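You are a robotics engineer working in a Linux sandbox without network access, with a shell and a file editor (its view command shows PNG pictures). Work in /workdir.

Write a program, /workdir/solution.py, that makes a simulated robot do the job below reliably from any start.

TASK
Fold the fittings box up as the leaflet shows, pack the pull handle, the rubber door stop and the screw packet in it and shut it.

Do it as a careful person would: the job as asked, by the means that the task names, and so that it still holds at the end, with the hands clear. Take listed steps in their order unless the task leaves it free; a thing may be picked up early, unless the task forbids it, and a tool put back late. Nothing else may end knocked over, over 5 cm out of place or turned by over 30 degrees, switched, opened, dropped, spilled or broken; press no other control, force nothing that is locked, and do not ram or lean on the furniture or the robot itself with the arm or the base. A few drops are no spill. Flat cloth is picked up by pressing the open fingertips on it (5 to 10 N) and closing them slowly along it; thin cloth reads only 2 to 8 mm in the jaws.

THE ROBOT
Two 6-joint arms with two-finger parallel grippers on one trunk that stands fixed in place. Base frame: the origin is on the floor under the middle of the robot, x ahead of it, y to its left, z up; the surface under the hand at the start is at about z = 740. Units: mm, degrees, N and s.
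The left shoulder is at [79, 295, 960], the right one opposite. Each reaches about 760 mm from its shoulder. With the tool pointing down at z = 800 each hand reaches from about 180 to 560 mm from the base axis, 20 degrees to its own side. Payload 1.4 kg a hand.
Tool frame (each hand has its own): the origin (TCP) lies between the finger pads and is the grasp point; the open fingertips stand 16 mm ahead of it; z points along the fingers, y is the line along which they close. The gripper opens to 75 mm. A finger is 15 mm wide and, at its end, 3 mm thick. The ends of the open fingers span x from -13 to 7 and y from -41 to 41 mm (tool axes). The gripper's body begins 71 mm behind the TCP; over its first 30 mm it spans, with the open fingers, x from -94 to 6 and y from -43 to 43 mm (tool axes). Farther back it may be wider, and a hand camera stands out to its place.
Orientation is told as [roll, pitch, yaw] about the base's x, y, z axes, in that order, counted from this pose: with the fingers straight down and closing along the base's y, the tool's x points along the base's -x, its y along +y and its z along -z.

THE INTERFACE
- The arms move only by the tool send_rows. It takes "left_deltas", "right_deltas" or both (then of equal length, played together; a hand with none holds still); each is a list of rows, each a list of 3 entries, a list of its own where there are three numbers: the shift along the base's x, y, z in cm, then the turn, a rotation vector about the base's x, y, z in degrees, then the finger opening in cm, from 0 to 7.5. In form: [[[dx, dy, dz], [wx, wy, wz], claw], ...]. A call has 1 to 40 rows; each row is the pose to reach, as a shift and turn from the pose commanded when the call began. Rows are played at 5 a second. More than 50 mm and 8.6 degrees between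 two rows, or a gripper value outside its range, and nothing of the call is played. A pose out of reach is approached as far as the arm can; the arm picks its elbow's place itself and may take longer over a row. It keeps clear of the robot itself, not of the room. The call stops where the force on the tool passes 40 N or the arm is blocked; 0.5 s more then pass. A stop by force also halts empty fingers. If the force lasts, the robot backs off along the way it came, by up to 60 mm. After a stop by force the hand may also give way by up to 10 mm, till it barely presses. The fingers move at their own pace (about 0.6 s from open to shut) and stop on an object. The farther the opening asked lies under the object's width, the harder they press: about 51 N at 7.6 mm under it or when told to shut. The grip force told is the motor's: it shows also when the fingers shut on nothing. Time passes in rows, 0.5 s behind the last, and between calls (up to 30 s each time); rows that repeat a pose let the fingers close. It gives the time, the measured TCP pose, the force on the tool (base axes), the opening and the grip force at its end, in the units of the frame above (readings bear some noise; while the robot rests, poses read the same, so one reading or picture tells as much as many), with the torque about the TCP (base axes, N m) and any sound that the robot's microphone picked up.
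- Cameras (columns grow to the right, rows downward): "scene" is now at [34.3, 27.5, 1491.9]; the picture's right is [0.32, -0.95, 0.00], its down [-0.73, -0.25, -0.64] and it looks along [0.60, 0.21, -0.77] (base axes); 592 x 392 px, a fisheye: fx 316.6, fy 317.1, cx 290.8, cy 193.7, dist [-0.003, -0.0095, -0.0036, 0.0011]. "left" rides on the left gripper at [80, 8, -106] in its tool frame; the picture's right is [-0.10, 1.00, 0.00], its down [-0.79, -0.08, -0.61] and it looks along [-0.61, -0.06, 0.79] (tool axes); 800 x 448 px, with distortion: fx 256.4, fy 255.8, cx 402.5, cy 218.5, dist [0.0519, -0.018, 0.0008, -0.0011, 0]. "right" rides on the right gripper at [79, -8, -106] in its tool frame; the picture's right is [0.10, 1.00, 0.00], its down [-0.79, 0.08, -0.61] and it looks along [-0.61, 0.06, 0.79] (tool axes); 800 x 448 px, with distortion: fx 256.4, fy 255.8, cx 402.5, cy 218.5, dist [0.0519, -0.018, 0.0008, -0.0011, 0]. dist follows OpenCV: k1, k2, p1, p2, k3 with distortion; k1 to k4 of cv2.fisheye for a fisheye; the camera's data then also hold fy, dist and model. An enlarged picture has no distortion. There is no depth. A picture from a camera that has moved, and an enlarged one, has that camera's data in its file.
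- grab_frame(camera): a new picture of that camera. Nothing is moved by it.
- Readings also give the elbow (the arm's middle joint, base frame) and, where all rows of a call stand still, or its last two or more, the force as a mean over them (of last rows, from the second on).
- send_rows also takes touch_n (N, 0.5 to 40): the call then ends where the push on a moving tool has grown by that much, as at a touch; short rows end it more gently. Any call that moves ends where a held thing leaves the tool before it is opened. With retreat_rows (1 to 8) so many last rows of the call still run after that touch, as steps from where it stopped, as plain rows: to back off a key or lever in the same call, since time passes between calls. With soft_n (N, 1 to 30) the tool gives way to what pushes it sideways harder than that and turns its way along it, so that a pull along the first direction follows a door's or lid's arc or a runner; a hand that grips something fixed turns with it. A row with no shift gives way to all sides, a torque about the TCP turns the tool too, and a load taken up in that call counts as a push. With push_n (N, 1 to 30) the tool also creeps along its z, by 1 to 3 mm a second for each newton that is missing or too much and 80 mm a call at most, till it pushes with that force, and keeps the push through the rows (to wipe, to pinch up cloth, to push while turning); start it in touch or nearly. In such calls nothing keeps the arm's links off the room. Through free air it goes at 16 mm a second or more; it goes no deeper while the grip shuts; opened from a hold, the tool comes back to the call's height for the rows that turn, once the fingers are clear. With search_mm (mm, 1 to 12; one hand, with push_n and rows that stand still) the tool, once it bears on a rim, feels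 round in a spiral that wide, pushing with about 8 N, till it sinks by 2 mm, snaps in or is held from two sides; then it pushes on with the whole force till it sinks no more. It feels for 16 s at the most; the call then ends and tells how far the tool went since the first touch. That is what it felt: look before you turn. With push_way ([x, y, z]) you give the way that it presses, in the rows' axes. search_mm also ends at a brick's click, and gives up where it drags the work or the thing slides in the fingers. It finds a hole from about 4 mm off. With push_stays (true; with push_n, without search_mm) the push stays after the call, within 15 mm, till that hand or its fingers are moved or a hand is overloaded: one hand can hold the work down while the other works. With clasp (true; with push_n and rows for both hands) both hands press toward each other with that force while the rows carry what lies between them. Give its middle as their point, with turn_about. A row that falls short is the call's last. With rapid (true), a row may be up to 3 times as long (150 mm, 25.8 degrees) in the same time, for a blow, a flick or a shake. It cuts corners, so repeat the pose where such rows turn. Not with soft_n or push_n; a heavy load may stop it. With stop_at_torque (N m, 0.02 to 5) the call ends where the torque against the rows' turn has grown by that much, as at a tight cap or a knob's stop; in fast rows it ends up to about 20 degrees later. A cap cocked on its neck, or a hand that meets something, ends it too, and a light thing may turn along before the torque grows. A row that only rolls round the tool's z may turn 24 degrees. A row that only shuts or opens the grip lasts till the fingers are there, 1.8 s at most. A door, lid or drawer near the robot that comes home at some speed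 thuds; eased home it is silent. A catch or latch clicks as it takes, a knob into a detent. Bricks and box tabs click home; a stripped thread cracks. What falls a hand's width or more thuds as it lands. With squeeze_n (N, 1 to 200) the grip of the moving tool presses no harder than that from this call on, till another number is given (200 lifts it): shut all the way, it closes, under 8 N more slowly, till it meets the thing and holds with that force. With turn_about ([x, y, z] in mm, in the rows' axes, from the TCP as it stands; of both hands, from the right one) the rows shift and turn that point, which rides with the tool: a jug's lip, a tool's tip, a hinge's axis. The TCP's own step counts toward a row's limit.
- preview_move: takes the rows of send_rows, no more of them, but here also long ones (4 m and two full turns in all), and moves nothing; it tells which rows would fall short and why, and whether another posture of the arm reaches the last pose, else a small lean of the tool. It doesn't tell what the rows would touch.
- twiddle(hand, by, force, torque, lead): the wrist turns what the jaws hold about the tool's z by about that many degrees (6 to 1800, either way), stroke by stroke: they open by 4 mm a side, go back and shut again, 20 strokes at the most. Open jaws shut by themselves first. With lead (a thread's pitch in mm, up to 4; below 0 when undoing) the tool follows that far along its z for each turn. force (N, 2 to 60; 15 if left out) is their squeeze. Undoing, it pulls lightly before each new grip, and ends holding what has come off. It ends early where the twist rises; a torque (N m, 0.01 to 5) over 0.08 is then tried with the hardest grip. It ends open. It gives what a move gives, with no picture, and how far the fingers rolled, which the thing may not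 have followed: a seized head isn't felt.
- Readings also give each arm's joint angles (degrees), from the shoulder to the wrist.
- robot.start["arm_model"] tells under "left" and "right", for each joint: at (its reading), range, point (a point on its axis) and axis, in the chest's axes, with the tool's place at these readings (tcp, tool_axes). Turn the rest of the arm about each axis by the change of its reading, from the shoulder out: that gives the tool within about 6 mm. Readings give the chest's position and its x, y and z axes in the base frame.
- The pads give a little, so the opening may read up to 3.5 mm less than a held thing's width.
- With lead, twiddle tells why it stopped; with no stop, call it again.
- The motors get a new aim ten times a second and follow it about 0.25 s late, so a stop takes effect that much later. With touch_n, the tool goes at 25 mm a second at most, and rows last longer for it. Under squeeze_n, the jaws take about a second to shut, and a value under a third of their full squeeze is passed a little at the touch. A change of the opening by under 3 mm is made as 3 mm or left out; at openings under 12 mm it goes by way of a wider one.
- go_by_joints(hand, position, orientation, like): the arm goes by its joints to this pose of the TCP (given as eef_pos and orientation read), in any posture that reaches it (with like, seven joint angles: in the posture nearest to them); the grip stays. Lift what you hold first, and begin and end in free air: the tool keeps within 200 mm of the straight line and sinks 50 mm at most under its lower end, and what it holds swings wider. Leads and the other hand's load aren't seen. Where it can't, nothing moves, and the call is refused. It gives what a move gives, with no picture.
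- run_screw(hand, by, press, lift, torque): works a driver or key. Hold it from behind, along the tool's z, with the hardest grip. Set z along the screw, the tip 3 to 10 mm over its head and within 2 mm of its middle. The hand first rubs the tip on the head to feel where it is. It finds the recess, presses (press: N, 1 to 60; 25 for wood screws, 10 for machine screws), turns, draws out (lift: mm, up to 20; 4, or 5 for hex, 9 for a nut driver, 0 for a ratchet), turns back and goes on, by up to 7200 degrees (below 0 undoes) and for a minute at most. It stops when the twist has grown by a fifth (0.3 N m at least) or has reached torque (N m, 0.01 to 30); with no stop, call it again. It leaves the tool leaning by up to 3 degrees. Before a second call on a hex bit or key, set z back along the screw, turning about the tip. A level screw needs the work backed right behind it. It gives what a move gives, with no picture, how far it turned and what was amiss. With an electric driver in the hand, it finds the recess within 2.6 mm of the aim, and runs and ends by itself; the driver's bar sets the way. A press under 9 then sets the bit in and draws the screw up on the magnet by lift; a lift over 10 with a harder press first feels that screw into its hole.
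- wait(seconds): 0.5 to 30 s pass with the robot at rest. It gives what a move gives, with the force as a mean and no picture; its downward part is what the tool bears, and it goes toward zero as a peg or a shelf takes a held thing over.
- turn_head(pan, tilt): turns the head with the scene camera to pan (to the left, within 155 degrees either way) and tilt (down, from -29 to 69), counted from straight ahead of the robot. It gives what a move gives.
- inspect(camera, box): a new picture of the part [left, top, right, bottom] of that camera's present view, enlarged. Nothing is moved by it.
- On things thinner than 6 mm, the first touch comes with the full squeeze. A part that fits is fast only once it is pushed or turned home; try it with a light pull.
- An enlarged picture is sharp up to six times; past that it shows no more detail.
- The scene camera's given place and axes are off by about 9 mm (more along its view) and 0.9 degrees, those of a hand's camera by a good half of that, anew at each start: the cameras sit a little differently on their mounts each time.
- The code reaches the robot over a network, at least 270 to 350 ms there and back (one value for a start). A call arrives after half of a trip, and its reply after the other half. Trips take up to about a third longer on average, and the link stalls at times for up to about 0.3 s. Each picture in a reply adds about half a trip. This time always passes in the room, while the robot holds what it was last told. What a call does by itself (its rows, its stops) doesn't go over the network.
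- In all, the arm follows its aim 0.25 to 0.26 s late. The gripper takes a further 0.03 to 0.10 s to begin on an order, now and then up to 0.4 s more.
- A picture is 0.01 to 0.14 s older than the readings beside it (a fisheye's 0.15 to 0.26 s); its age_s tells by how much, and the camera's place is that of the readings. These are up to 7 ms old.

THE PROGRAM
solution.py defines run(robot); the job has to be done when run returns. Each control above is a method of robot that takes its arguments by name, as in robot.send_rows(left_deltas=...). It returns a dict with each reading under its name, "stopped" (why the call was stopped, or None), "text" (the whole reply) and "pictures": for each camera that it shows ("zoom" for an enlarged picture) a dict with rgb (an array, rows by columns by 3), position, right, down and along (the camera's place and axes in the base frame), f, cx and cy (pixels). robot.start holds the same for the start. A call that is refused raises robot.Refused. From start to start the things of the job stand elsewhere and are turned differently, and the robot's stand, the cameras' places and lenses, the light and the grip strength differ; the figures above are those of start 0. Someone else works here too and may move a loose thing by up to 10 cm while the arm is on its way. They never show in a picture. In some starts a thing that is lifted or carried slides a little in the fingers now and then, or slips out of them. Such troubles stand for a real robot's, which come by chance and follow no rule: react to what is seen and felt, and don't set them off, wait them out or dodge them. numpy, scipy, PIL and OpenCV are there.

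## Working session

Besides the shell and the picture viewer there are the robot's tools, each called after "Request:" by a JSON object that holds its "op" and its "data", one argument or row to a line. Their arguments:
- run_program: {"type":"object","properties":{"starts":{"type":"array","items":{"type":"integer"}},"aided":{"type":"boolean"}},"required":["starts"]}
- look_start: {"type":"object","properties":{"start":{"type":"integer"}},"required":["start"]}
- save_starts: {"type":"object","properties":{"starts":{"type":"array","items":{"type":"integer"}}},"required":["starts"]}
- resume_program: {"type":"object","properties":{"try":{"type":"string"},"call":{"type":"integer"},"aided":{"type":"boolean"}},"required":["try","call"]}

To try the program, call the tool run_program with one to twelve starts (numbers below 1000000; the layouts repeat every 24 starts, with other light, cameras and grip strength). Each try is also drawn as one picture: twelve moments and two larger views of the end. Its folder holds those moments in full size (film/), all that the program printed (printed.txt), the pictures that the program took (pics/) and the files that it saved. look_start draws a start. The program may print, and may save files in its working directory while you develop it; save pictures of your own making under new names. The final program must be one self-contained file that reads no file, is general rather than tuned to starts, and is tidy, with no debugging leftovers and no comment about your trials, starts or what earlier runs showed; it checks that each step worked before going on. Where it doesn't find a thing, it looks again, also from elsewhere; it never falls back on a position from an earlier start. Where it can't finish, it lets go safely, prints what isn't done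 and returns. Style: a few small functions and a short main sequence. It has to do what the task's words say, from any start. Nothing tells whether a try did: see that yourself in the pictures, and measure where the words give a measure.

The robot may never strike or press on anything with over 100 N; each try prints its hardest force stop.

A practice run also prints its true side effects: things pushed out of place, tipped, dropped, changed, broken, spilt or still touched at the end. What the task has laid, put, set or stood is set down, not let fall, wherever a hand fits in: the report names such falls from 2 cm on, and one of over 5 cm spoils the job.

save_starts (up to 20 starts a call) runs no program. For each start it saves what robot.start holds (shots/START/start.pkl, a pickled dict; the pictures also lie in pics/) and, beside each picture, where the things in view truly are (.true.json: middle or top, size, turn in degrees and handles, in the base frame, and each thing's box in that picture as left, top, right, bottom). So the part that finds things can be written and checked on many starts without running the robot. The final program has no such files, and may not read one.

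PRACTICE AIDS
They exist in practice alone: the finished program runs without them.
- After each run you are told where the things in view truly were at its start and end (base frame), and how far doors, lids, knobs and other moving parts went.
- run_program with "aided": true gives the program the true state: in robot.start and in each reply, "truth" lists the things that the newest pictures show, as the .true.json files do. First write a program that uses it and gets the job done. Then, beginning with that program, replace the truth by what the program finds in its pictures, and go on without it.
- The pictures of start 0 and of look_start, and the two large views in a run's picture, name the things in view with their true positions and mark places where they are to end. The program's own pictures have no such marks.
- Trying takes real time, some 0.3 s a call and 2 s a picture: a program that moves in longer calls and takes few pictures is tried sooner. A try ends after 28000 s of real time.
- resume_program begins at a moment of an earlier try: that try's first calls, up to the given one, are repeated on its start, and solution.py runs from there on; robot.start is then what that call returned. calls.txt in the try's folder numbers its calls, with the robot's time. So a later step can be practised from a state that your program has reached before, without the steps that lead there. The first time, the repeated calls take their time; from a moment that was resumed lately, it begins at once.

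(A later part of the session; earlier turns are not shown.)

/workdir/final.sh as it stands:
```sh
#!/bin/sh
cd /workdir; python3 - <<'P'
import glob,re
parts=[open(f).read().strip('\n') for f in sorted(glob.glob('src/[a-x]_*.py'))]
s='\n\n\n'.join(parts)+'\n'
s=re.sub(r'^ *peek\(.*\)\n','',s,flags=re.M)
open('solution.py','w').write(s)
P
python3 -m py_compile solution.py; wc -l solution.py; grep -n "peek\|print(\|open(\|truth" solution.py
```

Request:
{"op": "resume_program", "data": {
  "try": "088_start250",
  "call": 215,
  "aided": true
}}

```text
start 250: the program ran to its end; ended at 903 s after 98 calls; force stops 0; side effects: none; picture: runs/095_start250/film.png
truly, at the start (base frame, mm): fittings box middle [383.0, -77.0, 741.0], turned -162.0 degrees; pull handle middle [435.0, 369.0, 750.0], turned -20.0 degrees; fittings box inside top [384.0, -78.0, 743.0], turned -162.0 degrees; rubber door stop middle [229.0, 414.0, 750.0], turned 108.0 degrees; screw packet middle [755.0, -298.0, 750.0], turned 87.0 degrees; fittings box right side middle [263.0, -115.0, 741.0], turned to 0.0 degrees (shut 90.0, open 0.0); fittings box front wall middle [352.0, 20.0, 741.0], turned to -0.0 degrees (shut 90.0, open 0.0); fittings box right front ear middle [232.0, -17.0, 741.0], turned to -0.0 degrees (shut 90.0, open 0.0); fittings box back wall middle [414.0, -173.0, 741.0], turned to -0.0 degrees (shut 90.0, open 0.0); fittings box wall top middle [344.0, 46.0, 741.0], turned to -0.0 degrees (shut 90.0, open 0.0); fittings box right back ear middle [294.0, -211.0, 741.0], turned to 0.0 degrees (shut 90.0, open 0.0); fittings box inner wall middle [336.0, 73.0, 741.0], turned to -0.0 degrees (shut 90.0, open 0.0); fittings box left side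 middle [503.0, -38.0, 741.0], turned to 0.0 degrees (shut 90.0, open 0.0); fittings box left front ear middle [472.0, 59.0, 741.0], turned to -0.0 degrees (shut 90.0, open 0.0); fittings box left back ear middle [534.0, -134.0, 741.0], turned to 0.0 degrees (shut 90.0, open 0.0); fittings box lid middle [443.0, -265.0, 741.0], turned to 0.0 degrees (shut 90.0, open 0.0)
truly, at the end (base frame, mm): fittings box middle [402.0, 84.0, 741.0], turned 179.0 degrees; rubber door stop middle [337.0, 101.0, 753.0], turned 32.0 degrees; electric cross screwdriver middle [484.0, 520.0, 899.0], turned -90.0 degrees; way bar (green end pushed in: it drives in; red: o middle [479.0, 520.0, 848.0], slid to 5.0 (shut -5.0, open 5.0); screw block middle [370.0, 540.0, 750.0], turned -90.0 degrees; electric cross screwdriver shaft middle [485.0, 520.0, 795.0], turned to -0.0 degrees (shut 0.0, open 360.0); tool block middle [485.0, 520.0, 775.0], turned -90.0 degrees; nylon wheel middle [300.0, 780.0, 745.0], turned -90.0 degrees; fittings box wall top middle [402.0, 158.0, 791.0], turned to 87.4 degrees (shut 90.0, open 0.0); fittings box front wall middle [402.0, 161.0, 766.0], turned to 89.4 degrees (shut 90.0, open 0.0); fittings box inner wall middle [402.0, 154.0, 767.0], turned to 91.7 degrees (shut 90.0, open 0.0); fittings box lid flap middle [402.0, 149.0, 764.0], turned to 84.7 degrees (shut 90.0, open 0.0)
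truly, parts that move: fittings box right side turns from 90 (shut) to 0 (open) degrees: 0 at the start, 0 to 138.7 on the way, 89.7 at the end; fittings box front wall turns from 90 (shut) to 0 (open) degrees: -0 at the start, -0.1 to 93 on the way, 89.4 at the end; fittings box right front ear turns from 90 (shut) to 0 (open) degrees: -0 at the start, -7.3 to 139.8 on the way, 89.6 at the end; fittings box back wall turns from 90 (shut) to 0 (open) degrees: -0 at the start, -0.1 to 90.5 on the way, 87.6 at the end; fittings box wall top turns from 90 (shut) to 0 (open) degrees: -0 at the start, -0.1 to 89.4 on the way, 87.4 at the end; fittings box right back ear turns from 90 (shut) to 0 (open) degrees: 0 at the start, -7.3 to 163.5 on the way, 89.6 at the end; fittings box inner wall turns from 90 (shut) to 0 (open) degrees: -0 at the start, -0.1 to 108.7 on the way, 91.7 at the end; fittings box left side turns from 90 (shut) to 0 (open) degrees: 0 at the start, 0 to 137.3 on the way, 89.7 at the end
```

```bash
cd /workdir && grep -E "found|PICK|near |NOTE|CHECK|FAIL|Error| o=[0-9]+ (50|43) " runs/095_start250/out.txt | cut -c1-160
```

```text
   found 220 pull [427,369,159] 0.93/0.42 e8 rubb [222,414,0] 0.85/0.46 e7 scre [747,-299,84] 0.84/0.23 e8
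   near 0.86 [-4.  7. -1.]
   near 0.89 [-5.  7. -1.]
PICK 228 pull c2 p12 g16
   found 237 pull [386,44,0] 0.93/0.41 e7
   near 0.85 [-7.  7.  1.]
   near 0.76 [-7.  5.  1.]
PICK 247 rubb c64 p12 g36
   found 256 rubb [329,100,0] 0.84/0.44 e6
258 r at=312 380 62 o=179 50 -1 d=0 -2 -3 f=0 0 0 F=0 1 -3 g=75
   near 0.86 [6. 2. 4.]
260 r at=334 377 28 o=179 50 -1 d=-1 -1 -3 f=0 0 0 F=9 0 -2 g=75
   near 0.77 [7. 2. 5.]
262 r at=361 377 7 o=179 50 -1 d=2 2 1 f=0 0 0 F=11 0 -2 g=75
263 r at=361 378 7 o=179 50 -1 d=1 -1 3 f=0 0 0 F=-7 -1 0 g=60
264 r at=312 380 85 o=179 50 -1 d=0 1 0 f=0 0 0 F=1 2 2 g=60
PICK 264 scre c72 p50 g60
   found 273 scre [406,-304,84] 0.88/0.21 e10
   near 0.81 [-0. -2. -0.]
   near 0.80 [-0. -2. -0.]
PICK 281 scre c16 p0 g39
   found 290 scre [416,89,0] 0.90/0.19 e6
CHECKPOINT pack 290 t=812
CHECKPOINT shut 312 t=890
```

```bash
cd /workdir && ./final.sh && cp solution.py /tmp/final_d.py && rm -rf /tmp/src_d && cp -r src /tmp/src_d
```

```text
1668 solution.py
1667:        print(f"Not done from '{step.__name__}' on: {trouble}")
```

Request:
{"op": "run_program", "data": {
  "starts": [254,255,256,258,259,260,261,262,263,271,274,277]
}}

```text
start 254: the program ran to its end; ended at 869 s after 314 calls; force stops 0; side effects: none; picture: runs/096_start254/film.png
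truly, at the start (base frame, mm): fittings box middle [417.0, -16.0, 741.0], turned -23.0 degrees; pull handle middle [546.0, 355.0, 750.0], turned -17.0 degrees; fittings box inside top [418.0, -15.0, 743.0], turned -23.0 degrees; rubber door stop middle [388.0, 324.0, 750.0], turned 51.0 degrees; screw packet middle [551.0, -348.0, 750.0], turned 57.0 degrees; fittings box left front ear middle [262.0, -63.0, 741.0], turned to -0.0 degrees (shut 90.0, open 0.0); fittings box front wall middle [378.0, -110.0, 741.0], turned to -0.0 degrees (shut 90.0, open 0.0); fittings box wall top middle [368.0, -136.0, 741.0], turned to 0.0 degrees (shut 90.0, open 0.0); fittings box inner wall middle [357.0, -161.0, 741.0], turned to 0.0 degrees (shut 90.0, open 0.0); fittings box left side middle [301.0, 32.0, 741.0], turned to 0.0 degrees (shut 90.0, open 0.0); fittings box left back ear middle [340.0, 125.0, 741.0], turned to 0.0 degrees (shut 90.0, open 0.0); fittings box right front ear middle [494.0, -160.0, 741.0], turned to -0.0 degrees (shut 90.0, open 0.0); fittings box left lid wing middle [388.0, 213.0, 741.0], turned to 0.0 degrees (shut 90.0, open 0.0); fittings box back wall middle [456.0, 77.0, 741.0], turned to 0.0 degrees (shut 90.0, open 0.0); fittings box right side middle [534.0, -65.0, 741.0], turned to -0.0 degrees (shut 90.0, open 0.0); fittings box lid middle [493.0, 166.0, 741.0], turned to -0.0 degrees (shut 90.0, open 0.0)
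truly, at the end (base frame, mm): fittings box middle [376.0, -95.0, 741.0], turned -1.0 degrees; rubber door stop middle [316.0, -100.0, 753.0], turned 63.0 degrees; electric cross screwdriver middle [484.0, 470.0, 899.0], turned -90.0 degrees; screw block middle [370.0, 490.0, 750.0], turned -90.0 degrees; way bar (green end pushed in: it drives in; red: o middle [479.0, 470.0, 848.0], slid to 5.0 (shut -5.0, open 5.0); electric cross screwdriver shaft middle [485.0, 470.0, 795.0], turned to -0.0 degrees (shut 0.0, open 360.0); tool block middle [485.0, 470.0, 775.0], turned -90.0 degrees; fittings box wall top middle [375.0, -168.0, 791.0], turned to 88.2 degrees (shut 90.0, open 0.0); fittings box front wall middle [375.0, -172.0, 766.0], turned to 89.4 degrees (shut 90.0, open 0.0); fittings box inner wall middle [375.0, -165.0, 767.0], turned to 91.0 degrees (shut 90.0, open 0.0); fittings box lid flap middle [375.0, -160.0, 764.0], turned to 84.6 degrees (shut 90.0, open 0.0); nylon wheel middle [300.0, 805.0, 745.0], turned -90.0 degrees
truly, parts that move: fittings box left front ear turns from 90 (shut) to 0 (open) degrees: -0 at the start, -3.2 to 139.7 on the way, 89.6 at the end; fittings box front wall turns from 90 (shut) to 0 (open) degrees: -0 at the start, -0.1 to 92.1 on the way, 89.4 at the end; fittings box wall top turns from 90 (shut) to 0 (open) degrees: 0 at the start, 0 to 97 on the way, 88.2 at the end; fittings box inner wall turns from 90 (shut) to 0 (open) degrees: 0 at the start, 0 to 108.8 on the way, 91 at the end; fittings box left side turns from 90 (shut) to 0 (open) degrees: 0 at the start, 0 to 136.5 on the way, 89.7 at the end; fittings box left back ear turns from 90 (shut) to 0 (open) degrees: 0 at the start, -3.2 to 164.1 on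 the way, 89.5 at the end; fittings box right front ear turns from 90 (shut) to 0 (open) degrees: -0 at the start, -0.3 to 141.1 on the way, 89.6 at the end; fittings box left lid wing turns from 90 (shut) to 0 (open) degrees: 0 at the start, 0 to 170.4 on the way, 87.9 at the end

start 255: the program ran to its end; ended at 972 s after 354 calls; force stops 0; side effects: none; picture: runs/096_start255/film.png
truly, at the start (base frame, mm): fittings box middle [371.0, 9.0, 741.0], turned 145.0 degrees; pull handle middle [428.0, 298.0, 750.0], turned -171.0 degrees; fittings box inside top [370.0, 7.0, 743.0], turned 145.0 degrees; rubber door stop middle [400.0, 429.0, 750.0], turned 180.0 degrees; screw packet middle [481.0, -260.0, 750.0], turned -76.0 degrees; fittings box back wall middle [313.0, -75.0, 741.0], turned to -0.0 degrees (shut 90.0, open 0.0); fittings box lid middle [259.0, -154.0, 741.0], turned to -0.0 degrees (shut 90.0, open 0.0); fittings box left back ear middle [417.0, -146.0, 741.0], turned to 0.0 degrees (shut 90.0, open 0.0); fittings box right back ear middle [210.0, -3.0, 741.0], turned to 0.0 degrees (shut 90.0, open 0.0); fittings box left side middle [475.0, -63.0, 741.0], turned to 0.0 degrees (shut 90.0, open 0.0); fittings box left lid wing middle [353.0, -222.0, 741.0], turned to 0.0 degrees (shut 90.0, open 0.0); fittings box right front ear middle [325.0, 165.0, 741.0], turned to -0.0 degrees (shut 90.0, open 0.0); fittings box right side middle [267.0, 80.0, 741.0], turned to 0.0 degrees (shut 90.0, open 0.0); fittings box right lid wing middle [162.0, -91.0, 741.0], turned to 0.0 degrees (shut 90.0, open 0.0); fittings box front wall middle [428.0, 92.0, 741.0], turned to -0.0 degrees (shut 90.0, open 0.0); fittings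 box lid flap middle [207.0, -229.0, 741.0], turned to 0.0 degrees (shut 90.0, open 0.0)
truly, at the end (base frame, mm): fittings box middle [399.0, 83.0, 741.0], turned 179.0 degrees; pull handle middle [390.0, 48.0, 753.0], turned 179.0 degrees; rubber door stop middle [339.0, 103.0, 753.0], turned -164.0 degrees; hanger screw middle [370.0, 553.0, 762.0], turned 0.0 degrees; electric cross screwdriver middle [484.0, 570.0, 899.0], turned -90.0 degrees; hanger screw middle [370.0, 578.0, 762.0], turned 0.0 degrees; hanger screw middle [370.0, 603.0, 762.0], turned 0.0 degrees; way bar (green end pushed in: it drives in; red: o middle [479.0, 570.0, 848.0], slid to 5.0 (shut -5.0, open 5.0); screw block middle [370.0, 590.0, 750.0], turned -90.0 degrees; electric cross screwdriver shaft middle [485.0, 570.0, 795.0], turned to -0.0 degrees (shut 0.0, open 360.0); tool block middle [485.0, 570.0, 775.0], turned -90.0 degrees; hub cap middle [300.0, 705.0, 745.0], turned 0.0 degrees; hub cap middle [300.0, 760.0, 745.0], turned 0.0 degrees; fittings box wall top middle [401.0, 157.0, 791.0], turned to 88.2 degrees (shut 90.0, open 0.0); fittings box front wall middle [401.0, 160.0, 766.0], turned to 89.4 degrees (shut 90.0, open 0.0); fittings box inner wall middle [401.0, 153.0, 767.0], turned to 91.0 degrees (shut 90.0, open 0.0)
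truly, parts that move: fittings box back wall turns from 90 (shut) to 0 (open) degrees: -0 at the start, -0.1 to 90.5 on the way, 87.6 at the end; fittings box lid turns from 90 (shut) to 0 (open) degrees: -0 at the start, -0.3 to 95.1 on the way, 95.1 at the end; fittings box left back ear turns from 90 (shut) to 0 (open) degrees: 0 at the start, -0.6 to 163.7 on the way, 89.5 at the end; fittings box right back ear turns from 90 (shut) to 0 (open) degrees: 0 at the start, -4.8 to 164.9 on the way, 89.5 at the end; fittings box left side turns from 90 (shut) to 0 (open) degrees: 0 at the start, 0 to 134.5 on the way, 89.7 at the end; fittings box left lid wing turns from 90 (shut) to 0 (open) degrees: 0 at the start, 0 to 172 on the way, 91.9 at the end; fittings box right front ear turns from 90 (shut) to 0 (open) degrees: -0 at the start, -4.8 to 139.9 on the way, 89.6 at the end; fittings box right side turns from 90 (shut) to 0 (open) degrees: 0 at the start, 0 to 137 on the way, 89.7 at the end

start 256: the program ran to its end; ended at 937 s after 348 calls; force stops 0; side effects: none; picture: runs/096_start256/film.png
truly, at the start (base frame, mm): fittings box middle [404.0, 161.0, 741.0], turned 176.0 degrees; pull handle middle [454.0, 377.0, 750.0], turned 19.0 degrees; fittings box inside top [404.0, 159.0, 743.0], turned 176.0 degrees; rubber door stop middle [410.0, 481.0, 750.0], turned 89.0 degrees; screw packet middle [599.0, -309.0, 750.0], turned -8.0 degrees; fittings box right lid wing middle [275.0, -31.0, 741.0], turned to 0.0 degrees (shut 90.0, open 0.0); fittings box right back ear middle [272.0, 69.0, 741.0], turned to 0.0 degrees (shut 90.0, open 0.0); fittings box lid middle [391.0, -36.0, 741.0], turned to 0.0 degrees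 (shut 90.0, open 0.0); fittings box back wall middle [397.0, 60.0, 741.0], turned to -0.0 degrees (shut 90.0, open 0.0); fittings box lid flap middle [385.0, -127.0, 741.0], turned to 0.0 degrees (shut 90.0, open 0.0); fittings box right side middle [278.0, 169.0, 741.0], turned to 0.0 degrees (shut 90.0, open 0.0); hanger screw middle [370.0, 553.0, 762.0], turned 0.0 degrees; hanger screw middle [370.0, 578.0, 762.0], turned 0.0 degrees; hanger screw middle [370.0, 603.0, 762.0], turned 0.0 degrees; electric cross screwdriver middle [484.0, 570.0, 899.0], turned -90.0 degrees; fittings box left lid wing middle [506.0, -47.0, 741.0], turned to 0.0 degrees (shut 90.0, open 0.0)
truly, at the end (base frame, mm): fittings box middle [405.0, 96.0, 741.0], turned 179.0 degrees; pull handle middle [391.0, 65.0, 753.0], turned -2.0 degrees; rubber door stop middle [343.0, 120.0, 753.0], turned 28.0 degrees; screw packet middle [427.0, 111.0, 753.0], turned -1.0 degrees; electric cross screwdriver middle [484.0, 570.0, 899.0], turned -90.0 degrees; hanger screw middle [370.0, 553.0, 762.0], turned 0.0 degrees; hanger screw middle [370.0, 578.0, 762.0], turned 0.0 degrees; hanger screw middle [370.0, 603.0, 762.0], turned 0.0 degrees; way bar (green end pushed in: it drives in; red: o middle [479.0, 570.0, 848.0], slid to 5.0 (shut -5.0, open 5.0); screw block middle [370.0, 590.0, 750.0], turned -90.0 degrees; hanger screw middle [370.0, 628.0, 762.0], turned 0.0 degrees; electric cross screwdriver shaft middle [485.0, 570.0, 795.0], turned to -0.0 degrees (shut 0.0, open 360.0); tool block middle [485.0, 570.0, 775.0], turned -90.0 degrees; fittings box wall top middle [407.0, 169.0, 791.0], turned to 87.8 degrees (shut 90.0, open 0.0); fittings box front wall middle [407.0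, 173.0, 766.0], turned to 89.4 degrees (shut 90.0, open 0.0); fittings box inner wall middle [407.0, 166.0, 767.0], turned to 91.4 degrees (shut 90.0, open 0.0)
truly, parts that move: fittings box right lid wing turns from 90 (shut) to 0 (open) degrees: 0 at the start, 0 to 169.9 on the way, 87.9 at the end; fittings box right back ear turns from 90 (shut) to 0 (open) degrees: 0 at the start, -5 to 164.2 on the way, 89.4 at the end; fittings box lid turns from 90 (shut) to 0 (open) degrees: 0 at the start, 0 to 95.1 on the way, 95.1 at the end; fittings box back wall turns from 90 (shut) to 0 (open) degrees: -0 at the start, -0.1 to 90.5 on the way, 87.6 at the end; fittings box lid flap turns from 90 (shut) to 0 (open) degrees: 0 at the start, 0 to 100.7 on the way, 84.6 at the end; fittings box right side turns from 90 (shut) to 0 (open) degrees: 0 at the start, 0 to 137.1 on the way, 89.7 at the end; fittings box left lid wing turns from 90 (shut) to 0 (open) degrees: 0 at the start, 0 to 169.7 on the way, 87.9 at the end; way bar (green end pushed in: it drives in; red: o slides from -5 (shut) to 5 (open) mm: 5 at the start, 5 to 5 on the way, 5 at the end

start 258: the program ran to its end; ended at 923 s after 343 calls; force stops 0; side effects: none; picture: runs/096_start258/film.png
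truly, at the start (base frame, mm): fittings box middle [418.0, 125.0, 741.0], turned 176.0 degrees; pull handle middle [531.0, 391.0, 750.0], turned -100.0 degrees; fittings box inside top [417.0, 123.0, 743.0], turned 176.0 degrees; rubber door stop middle [724.0, 457.0, 750.0], turned -167.0 degrees; screw packet middle [626.0, -102.0, 750.0], turned 10.0 degrees; fittings box right back ear middle [285.0, 33.0, 741.0], turned to 0.0 degrees (shut 90.0, open 0.0); fittings box right lid wing middle [288.0, -67.0, 741.0], turned to 0.0 degrees (shut 90.0, open 0.0); fittings box back wall middle [410.0, 24.0, 741.0], turned to -0.0 degrees (shut 90.0, open 0.0); fittings box lid middle [404.0, -72.0, 741.0], turned to 0.0 degrees (shut 90.0, open 0.0); fittings box right side middle [292.0, 133.0, 741.0], turned to 0.0 degrees (shut 90.0, open 0.0); fittings box lid flap middle [397.0, -163.0, 741.0], turned to 0.0 degrees (shut 90.0, open 0.0); fittings box right front ear middle [299.0, 236.0, 741.0], turned to -0.0 degrees (shut 90.0, open 0.0); fittings box inner wall middle [428.0, 281.0, 741.0], turned to -0.0 degrees (shut 90.0, open 0.0); fittings box wall top middle [427.0, 253.0, 741.0], turned to -0.0 degrees (shut 90.0, open 0.0); fittings box front wall middle [425.0, 226.0, 741.0], turned to -0.0 degrees (shut 90.0, open 0.0); fittings box left lid wing middle [519.0, -83.0, 741.0], turned to 0.0 degrees (shut 90.0, open 0.0)
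truly, at the end (base frame, mm): fittings box middle [411.0, 95.0, 741.0], turned 178.0 degrees; rubber door stop middle [347.0, 117.0, 753.0], turned 162.0 degrees; screw packet middle [433.0, 111.0, 753.0], turned -1.0 degrees; hanger screw middle [420.0, 553.0, 762.0], turned 0.0 degrees; hanger screw middle [420.0, 578.0, 762.0], turned 0.0 degrees; electric cross screwdriver middle [534.0, 570.0, 899.0], turned -90.0 degrees; hanger screw middle [420.0, 603.0, 762.0], turned 0.0 degrees; screw block middle [420.0, 590.0, 750.0], turned -90.0 degrees; hanger screw middle [420.0, 628.0, 762.0], turned 0.0 degrees; way bar (green end pushed in: it drives in; red: o middle [529.0, 570.0, 848.0], slid to 5.0 (shut -5.0, open 5.0); electric cross screwdriver shaft middle [535.0, 570.0, 795.0], turned to -0.0 degrees (shut 0.0, open 360.0); tool block middle [535.0, 570.0, 775.0], turned -90.0 degrees; fittings box wall top middle [413.0, 168.0, 791.0], turned to 87.5 degrees (shut 90.0, open 0.0); fittings box front wall middle [413.0, 172.0, 766.0], turned to 89.4 degrees (shut 90.0, open 0.0); fittings box inner wall middle [413.0, 165.0, 767.0], turned to 91.7 degrees (shut 90.0, open 0.0); fittings box lid flap middle [413.0, 160.0, 764.0], turned to 84.6 degrees (shut 90.0, open 0.0)
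truly, parts that move: fittings box right back ear turns from 90 (shut) to 0 (open) degrees: 0 at the start, -3.9 to 163.5 on the way, 89.4 at the end; fittings box right lid wing turns from 90 (shut) to 0 (open) degrees: 0 at the start, 0 to 168.8 on the way, 89.1 at the end; fittings box back wall turns from 90 (shut) to 0 (open) degrees: -0 at the start, -0.1 to 90.5 on the way, 87.6 at the end; fittings box lid turns from 90 (shut) to 0 (open) degrees: 0 at the start, -0.3 to 95.1 on the way, 95.1 at the end; fittings box right side turns from 90 (shut) to 0 (open) degrees: 0 at the start, 0 to 136.6 on the way, 89.7 at the end; fittings box lid flap turns from 90 (shut) to 0 (open) degrees: 0 at the start, 0 to 101.2 on the way, 84.6 at the end; fittings box right front ear turns from 90 (shut) to 0 (open) degrees: -0 at the start, -3.9 to 139.7 on the way, 89.6 at the end; fittings box inner wall turns from 90 (shut) to 0 (open) degrees: -0 at the start, -0 to 127.8 on the way, 91.7 at the end

start 259: the program ran to its end; ended at 1101 s after 397 calls; force stops 0; side effects: none; picture: runs/096_start259/film.png
truly, at the start (base frame, mm): fittings box middle [281.0, -123.0, 741.0], turned -18.0 degrees; pull handle middle [494.0, 272.0, 750.0], turned 106.0 degrees; fittings box inside top [282.0, -121.0, 743.0], turned -18.0 degrees; rubber door stop middle [229.0, 383.0, 750.0], turned -173.0 degrees; screw packet middle [450.0, -324.0, 750.0], turned 160.0 degrees; fittings box lid flap middle [370.0, 152.0, 741.0], turned to 0.0 degrees (shut 90.0, open 0.0); fittings box lid middle [342.0, 65.0, 741.0], turned to 0.0 degrees (shut 90.0, open 0.0); fittings box left lid wing middle [232.0, 103.0, 741.0], turned to 0.0 degrees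 (shut 90.0, open 0.0); fittings box front wall middle [250.0, -219.0, 741.0], turned to -0.0 degrees (shut 90.0, open 0.0); fittings box wall top middle [242.0, -246.0, 741.0], turned to -0.0 degrees (shut 90.0, open 0.0); fittings box right side middle [401.0, -162.0, 741.0], turned to 0.0 degrees (shut 90.0, open 0.0); fittings box right front ear middle [370.0, -259.0, 741.0], turned to -0.0 degrees (shut 90.0, open 0.0); fittings box inner wall middle [233.0, -272.0, 741.0], turned to -0.0 degrees (shut 90.0, open 0.0); fittings box back wall middle [312.0, -26.0, 741.0], turned to -0.0 degrees (shut 90.0, open 0.0); fittings box left side middle [161.0, -84.0, 741.0], turned to 0.0 degrees (shut 90.0, open 0.0); fittings box left back ear middle [192.0, 12.0, 741.0], turned to 0.0 degrees (shut 90.0, open 0.0)
truly, at the end (base frame, mm): fittings box middle [400.0, -99.0, 741.0], turned -3.0 degrees; rubber door stop middle [343.0, -103.0, 753.0], turned -115.0 degrees; electric cross screwdriver middle [434.0, 520.0, 899.0], turned -90.0 degrees; hanger screw middle [320.0, 503.0, 762.0], turned 0.0 degrees; screw block middle [320.0, 540.0, 750.0], turned -90.0 degrees; tool block middle [435.0, 520.0, 775.0], turned -90.0 degrees; fittings box wall top middle [396.0, -172.0, 791.0], turned to 87.7 degrees (shut 90.0, open 0.0); fittings box front wall middle [396.0, -175.0, 766.0], turned to 89.4 degrees (shut 90.0, open 0.0); fittings box inner wall middle [397.0, -168.0, 767.0], turned to 91.5 degrees (shut 90.0, open 0.0); fittings box lid flap middle [397.0, -164.0, 764.0], turned to 84.6 degrees (shut 90.0, open 0.0)
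truly, parts that move: fittings box lid flap turns from 90 (shut) to 0 (open) degrees: 0 at the start, 0 to 102.2 on the way, 84.6 at the end; fittings box lid turns from 90 (shut) to 0 (open) degrees: 0 at the start, -0.1 to 95.1 on the way, 95.1 at the end; fittings box left lid wing turns from 90 (shut) to 0 (open) degrees: 0 at the start, 0 to 166.6 on the way, 88.5 at the end; fittings box front wall turns from 90 (shut) to 0 (open) degrees: -0 at the start, -0.1 to 90.6 on the way, 89.4 at the end; fittings box wall top turns from 90 (shut) to 0 (open) degrees: -0 at the start, -0.1 to 90.3 on the way, 87.7 at the end; fittings box right side turns from 90 (shut) to 0 (open) degrees: 0 at the start, 0 to 136.9 on the way, 89.7 at the end; fittings box right front ear turns from 90 (shut) to 0 (open) degrees: -0 at the start, -5 to 137.7 on the way, 89.6 at the end; fittings box inner wall turns from 90 (shut) to 0 (open) degrees: -0 at the start, -0 to 107.3 on the way, 91.5 at the end

start 260: the program ran to its end; ended at 967 s after 343 calls; force stops 0; side effects: none; picture: runs/096_start260/film.png
truly, at the start (base frame, mm): fittings box middle [395.0, 34.0, 741.0], turned -7.0 degrees; pull handle middle [637.0, 175.0, 750.0], turned 119.0 degrees; fittings box inside top [395.0, 35.0, 743.0], turned -7.0 degrees; rubber door stop middle [595.0, 321.0, 750.0], turned 71.0 degrees; screw packet middle [636.0, -31.0, 750.0], turned 104.0 degrees; fittings box left lid wing middle [306.0, 247.0, 741.0], turned to 0.0 degrees (shut 90.0, open 0.0); fittings box lid middle [420.0, 229.0, 741.0], turned to 0.0 degrees (shut 90.0, open 0.0); fittings box lid flap middle [432.0, 320.0, 741.0], turned to 0.0 degrees (shut 90.0, open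 0.0); fittings box left back ear middle [283.0, 150.0, 741.0], turned to 0.0 degrees (shut 90.0, open 0.0); fittings box back wall middle [408.0, 134.0, 741.0], turned to -0.0 degrees (shut 90.0, open 0.0); fittings box right lid wing middle [535.0, 217.0, 741.0], turned to 0.0 degrees (shut 90.0, open 0.0); fittings box left side middle [269.0, 50.0, 741.0], turned to 0.0 degrees (shut 90.0, open 0.0); fittings box right back ear middle [532.0, 117.0, 741.0], turned to 0.0 degrees (shut 90.0, open 0.0); fittings box right side middle [520.0, 17.0, 741.0], turned to 0.0 degrees (shut 90.0, open 0.0); fittings box left front ear middle [256.0, -52.0, 741.0], turned to -0.0 degrees (shut 90.0, open 0.0); fittings box front wall middle [381.0, -67.0, 741.0], turned to -0.0 degrees (shut 90.0, open 0.0)
truly, at the end (base frame, mm): fittings box middle [392.0, -86.0, 741.0], turned 0.0 degrees; rubber door stop middle [331.0, -91.0, 753.0], turned 70.0 degrees; electric cross screwdriver middle [534.0, 620.0, 899.0], turned -90.0 degrees; screw block middle [420.0, 640.0, 750.0], turned -90.0 degrees; fittings box wall top middle [391.0, -159.0, 791.0], turned to 87.8 degrees (shut 90.0, open 0.0); fittings box front wall middle [391.0, -163.0, 766.0], turned to 89.4 degrees (shut 90.0, open 0.0); tool block middle [535.0, 620.0, 775.0], turned -90.0 degrees; fittings box inner wall middle [391.0, -156.0, 767.0], turned to 91.4 degrees (shut 90.0, open 0.0); fittings box lid flap middle [391.0, -151.0, 764.0], turned to 84.6 degrees (shut 90.0, open 0.0)
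truly, parts that move: fittings box left lid wing turns from 90 (shut) to 0 (open) degrees: 0 at the start, 0 to 171.8 on the way, 88.8 at the end; fittings box lid turns from 90 (shut) to 0 (open) degrees: 0 at the start, 0 to 95 on the way, 95 at the end; fittings box lid flap turns from 90 (shut) to 0 (open) degrees: 0 at the start, 0 to 107.6 on the way, 84.6 at the end; fittings box left back ear turns from 90 (shut) to 0 (open) degrees: 0 at the start, -3.5 to 164 on the way, 89.6 at the end; fittings box back wall turns from 90 (shut) to 0 (open) degrees: -0 at the start, -0.1 to 90.5 on the way, 87.6 at the end; fittings box right lid wing turns from 90 (shut) to 0 (open) degrees: 0 at the start, 0 to 172 on the way, 92.6 at the end; fittings box left side turns from 90 (shut) to 0 (open) degrees: 0 at the start, 0 to 136.7 on the way, 89.7 at the end; fittings box right back ear turns from 90 (shut) to 0 (open) degrees: 0 at the start, -1.6 to 164.3 on the way, 89.5 at the end

start 261: the program ran to its end; ended at 153 s after 70 calls; force stops 0; side effects: none; picture: runs/096_start261/film.png
truly, at the start (base frame, mm): fittings box middle [351.0, 10.0, 741.0], turned -163.0 degrees; pull handle middle [398.0, 366.0, 750.0], turned -40.0 degrees; fittings box inside top [351.0, 9.0, 743.0], turned -163.0 degrees; rubber door stop middle [573.0, 356.0, 750.0], turned 89.0 degrees; screw packet middle [567.0, -317.0, 750.0], turned -9.0 degrees; fittings box back wall middle [380.0, -87.0, 741.0], turned to -0.0 degrees (shut 90.0, open 0.0); fittings box right back ear middle [259.0, -122.0, 741.0], turned to 0.0 degrees (shut 90.0, open 0.0); fittings box right side middle [230.0, -26.0, 741.0], turned to 0.0 degrees (shut 90.0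, open 0.0); fittings box lid middle [408.0, -179.0, 741.0], turned to 0.0 degrees (shut 90.0, open 0.0); fittings box right lid wing middle [298.0, -215.0, 741.0], turned to 0.0 degrees (shut 90.0, open 0.0); electric cross screwdriver middle [434.0, 520.0, 899.0], turned -90.0 degrees; fittings box inner wall middle [306.0, 160.0, 741.0], turned to -0.0 degrees (shut 90.0, open 0.0); fittings box left front ear middle [442.0, 145.0, 741.0], turned to -0.0 degrees (shut 90.0, open 0.0); way bar (green end pushed in: it drives in; red: o middle [429.0, 520.0, 848.0], slid to 5.0 (shut -5.0, open 5.0); fittings box wall top middle [314.0, 134.0, 741.0], turned to -0.0 degrees (shut 90.0, open 0.0); fittings box front wall middle [322.0, 107.0, 741.0], turned to -0.0 degrees (shut 90.0, open 0.0)
truly, at the end (base frame, mm): fittings box middle [351.0, 10.0, 741.0], turned -163.0 degrees; pull handle middle [398.0, 366.0, 750.0], turned -40.0 degrees; fittings box inside top [351.0, 9.0, 743.0], turned -163.0 degrees; rubber door stop middle [573.0, 356.0, 750.0], turned 89.0 degrees; screw packet middle [567.0, -317.0, 750.0], turned -9.0 degrees; electric cross screwdriver middle [434.0, 520.0, 899.0], turned -90.0 degrees; screw block middle [320.0, 540.0, 750.0], turned -90.0 degrees; hub cap middle [250.0, 655.0, 745.0], turned 0.0 degrees; tool block middle [435.0, 520.0, 775.0], turned -90.0 degrees; hub cap middle [250.0, 710.0, 745.0], turned 0.0 degrees; fittings box right lid wing middle [298.0, -215.0, 741.0], turned to 0.0 degrees (shut 90.0, open 0.0); fittings box lid flap middle [434.0, -266.0, 741.0], turned to 0.0 degrees (shut 90.0, open 0.0); fittings box inner wall middle [306.0, 160.0, 741.0], turned to -0.0 degrees (shut 90.0, open 0.0); fittings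 box lid middle [408.0, -179.0, 741.0], turned to 0.0 degrees (shut 90.0, open 0.0); fittings box right back ear middle [259.0, -122.0, 741.0], turned to 0.0 degrees (shut 90.0, open 0.0); fittings box wall top middle [314.0, 134.0, 741.0], turned to -0.0 degrees (shut 90.0, open 0.0)
truly, parts that move: fittings box back wall turns from 90 (shut) to 0 (open) degrees: -0 at the start, -0 to -0 on the way, -0 at the end; fittings box right back ear turns from 90 (shut) to 0 (open) degrees: 0 at the start, 0 to 0 on the way, 0 at the end; fittings box right side turns from 90 (shut) to 0 (open) degrees: 0 at the start, 0 to 0 on the way, 0 at the end; fittings box lid turns from 90 (shut) to 0 (open) degrees: 0 at the start, 0 to 0 on the way, 0 at the end; fittings box right lid wing turns from 90 (shut) to 0 (open) degrees: 0 at the start, 0 to 0 on the way, 0 at the end; fittings box inner wall turns from 90 (shut) to 0 (open) degrees: -0 at the start, -0 to -0 on the way, -0 at the end; fittings box left front ear turns from 90 (shut) to 0 (open) degrees: -0 at the start, -0 to -0 on the way, -0 at the end; way bar (green end pushed in: it drives in; red: o slides from -5 (shut) to 5 (open) mm: 5 at the start, 5 to 5 on the way, 5 at the end
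Not done from 'calibrate' on: the pictures of the blank do not agree

start 262: the program ran to its end; ended at 880 s after 322 calls; force stops 0; side effects: none; picture: runs/096_start262/film.png
truly, at the start (base frame, mm): fittings box middle [349.0, -89.0, 741.0], turned 0.0 degrees; pull handle middle [471.0, 269.0, 750.0], turned -55.0 degrees; fittings box inside top [349.0, -87.0, 743.0], turned 0.0 degrees; rubber door stop middle [320.0, 283.0, 750.0], turned 121.0 degrees; screw packet middle [300.0, -382.0, 750.0], turned 68.0 degrees; fittings box lid middle [348.0, 108.0, 741.0], turned to 0.0 degrees (shut 90.0, open 0.0); fittings box front wall middle [350.0, -190.0, 741.0], turned to -0.0 degrees (shut 90.0, open 0.0); fittings box left lid wing middle [232.0, 111.0, 741.0], turned to 0.0 degrees (shut 90.0, open 0.0); fittings box lid flap middle [347.0, 200.0, 741.0], turned to 0.0 degrees (shut 90.0, open 0.0); fittings box left side middle [223.0, -90.0, 741.0], turned to 0.0 degrees (shut 90.0, open 0.0); fittings box wall top middle [350.0, -218.0, 741.0], turned to -0.0 degrees (shut 90.0, open 0.0); fittings box left front ear middle [224.0, -192.0, 741.0], turned to -0.0 degrees (shut 90.0, open 0.0); fittings box back wall middle [349.0, 12.0, 741.0], turned to -0.0 degrees (shut 90.0, open 0.0); fittings box inner wall middle [350.0, -246.0, 741.0], turned to -0.0 degrees (shut 90.0, open 0.0); fittings box left back ear middle [223.0, 11.0, 741.0], turned to 0.0 degrees (shut 90.0, open 0.0); fittings box right lid wing middle [464.0, 112.0, 741.0], turned to 0.0 degrees (shut 90.0, open 0.0)
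truly, at the end (base frame, mm): fittings box middle [403.0, -109.0, 741.0], turned -2.0 degrees; rubber door stop middle [343.0, -115.0, 753.0], turned 119.0 degrees; electric cross screwdriver middle [434.0, 470.0, 899.0], turned -90.0 degrees; way bar (green end pushed in: it drives in; red: o middle [429.0, 470.0, 848.0], slid to 5.0 (shut -5.0, open 5.0); hanger screw middle [320.0, 478.0, 762.0], turned 0.0 degrees; hanger screw middle [320.0, 453.0, 762.0], turned 0.0 degrees; hanger screw middle [320.0, 503.0, 762.0], turned 0.0 degrees; screw block middle [320.0, 490.0, 750.0], turned -90.0 degrees; hub cap middle [250.0, 605.0, 745.0], turned 0.0 degrees; electric cross screwdriver shaft middle [435.0, 470.0, 795.0], turned to -0.0 degrees (shut 0.0, open 360.0); tool block middle [435.0, 470.0, 775.0], turned -90.0 degrees; hub cap middle [250.0, 660.0, 745.0], turned 0.0 degrees; nylon wheel middle [250.0, 730.0, 745.0], turned -90.0 degrees; fittings box wall top middle [401.0, -183.0, 791.0], turned to 87.7 degrees (shut 90.0, open 0.0); fittings box front wall middle [401.0, -186.0, 766.0], turned to 89.4 degrees (shut 90.0, open 0.0); fittings box inner wall middle [401.0, -179.0, 767.0], turned to 91.5 degrees (shut 90.0, open 0.0)
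truly, parts that move: fittings box lid turns from 90 (shut) to 0 (open) degrees: 0 at the start, -0.1 to 95 on the way, 95 at the end; fittings box front wall turns from 90 (shut) to 0 (open) degrees: -0 at the start, -0.1 to 90.5 on the way, 89.4 at the end; fittings box left lid wing turns from 90 (shut) to 0 (open) degrees: 0 at the start, 0 to 169.2 on the way, 88.8 at the end; fittings box lid flap turns from 90 (shut) to 0 (open) degrees: 0 at the start, 0 to 102.4 on the way, 84.7 at the end; fittings box left side turns from 90 (shut) to 0 (open) degrees: 0 at the start, 0 to 138.3 on the way, 89.7 at the end; fittings box wall top turns from 90 (shut) to 0 (open) degrees: -0 at the start, -0.4 to 87.8 on the way, 87.7 at the end; fittings box left front ear turns from 90 (shut) to 0 (open) degrees: -0 at the start, -7.7 to 139.7 on the way, 89.6 at the end; fittings box back wall turns from 90 (shut) to 0 (open) degrees: -0 at the start, -0.5 to 90.5 on the way, 87.7 at the end

start 263: the program ran to its end; ended at 970 s after 348 calls; force stops 0; side effects: none; picture: runs/096_start263/film.png
truly, at the start (base frame, mm): fittings box middle [360.0, 29.0, 741.0], turned -26.0 degrees; pull handle middle [337.0, 464.0, 750.0], turned 37.0 degrees; fittings box inside top [360.0, 30.0, 743.0], turned -26.0 degrees; rubber door stop middle [631.0, 340.0, 750.0], turned -157.0 degrees; screw packet middle [528.0, -202.0, 750.0], turned 106.0 degrees; fittings box front wall middle [315.0, -62.0, 741.0], turned to -0.0 degrees (shut 90.0, open 0.0); fittings box wall top middle [303.0, -88.0, 741.0], turned to -0.0 degrees (shut 90.0, open 0.0); fittings box left lid wing middle [343.0, 259.0, 741.0], turned to 0.0 degrees (shut 90.0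, open 0.0); fittings box inner wall middle [291.0, -112.0, 741.0], turned to -0.0 degrees (shut 90.0, open 0.0); fittings box lid middle [446.0, 206.0, 741.0], turned to 0.0 degrees (shut 90.0, open 0.0); fittings box left back ear middle [290.0, 174.0, 741.0], turned to 0.0 degrees (shut 90.0, open 0.0); fittings box right front ear middle [428.0, -119.0, 741.0], turned to -0.0 degrees (shut 90.0, open 0.0); fittings box back wall middle [404.0, 120.0, 741.0], turned to -0.0 degrees (shut 90.0, open 0.0); fittings box lid flap middle [486.0, 288.0, 741.0], turned to 0.0 degrees (shut 90.0, open 0.0); fittings box left front ear middle [201.0, -8.0, 741.0], turned to -0.0 degrees (shut 90.0, open 0.0); fittings box right side middle [473.0, -27.0, 741.0], turned to 0.0 degrees (shut 90.0, open 0.0)
truly, at the end (base frame, mm): fittings box middle [400.0, -97.0, 741.0], turned -2.0 degrees; rubber door stop middle [343.0, -104.0, 753.0], turned -174.0 degrees; electric cross screwdriver middle [484.0, 570.0, 899.0], turned -90.0 degrees; screw block middle [370.0, 590.0, 750.0], turned -90.0 degrees; way bar (green end pushed in: it drives in; red: o middle [479.0, 570.0, 848.0], slid to 5.0 (shut -5.0, open 5.0); electric cross screwdriver shaft middle [485.0, 570.0, 795.0], turned to -0.0 degrees (shut 0.0, open 360.0); tool block middle [485.0, 570.0, 775.0], turned -90.0 degrees; fittings box wall top middle [398.0, -170.0, 791.0], turned to 87.7 degrees (shut 90.0, open 0.0); fittings box front wall middle [398.0, -174.0, 766.0], turned to 89.4 degrees (shut 90.0, open 0.0); fittings box inner wall middle [398.0, -166.0, 767.0], turned to 91.5 degrees (shut 90.0, open 0.0); fittings box lid flap middle [398.0, -162.0, 764.0], turned to 84.6 degrees (shut 90.0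, open 0.0); fittings box left side middle [299.0, -94.0, 766.0], turned to 89.7 degrees (shut 90.0, open 0.0)
truly, parts that move: fittings box front wall turns from 90 (shut) to 0 (open) degrees: -0 at the start, -0.1 to 92.9 on the way, 89.4 at the end; fittings box wall top turns from 90 (shut) to 0 (open) degrees: -0 at the start, -0.1 to 87.8 on the way, 87.7 at the end; fittings box left lid wing turns from 90 (shut) to 0 (open) degrees: 0 at the start, 0 to 170.4 on the way, 89.8 at the end; fittings box inner wall turns from 90 (shut) to 0 (open) degrees: -0 at the start, -0 to 112.3 on the way, 91.5 at the end; fittings box lid turns from 90 (shut) to 0 (open) degrees: 0 at the start, -0.2 to 95 on the way, 95 at the end; fittings box left back ear turns from 90 (shut) to 0 (open) degrees: 0 at the start, -1.9 to 164.6 on the way, 89.6 at the end; fittings box right front ear turns from 90 (shut) to 0 (open) degrees: -0 at the start, -0.3 to 142.9 on the way, 89.6 at the end; fittings box back wall turns from 90 (shut) to 0 (open) degrees: -0 at the start, -0.1 to 90.5 on the way, 87.6 at the end

start 271: the program ran to its end; ended at 990 s after 350 calls; force stops 0; side effects: none; picture: runs/096_start271/film.png
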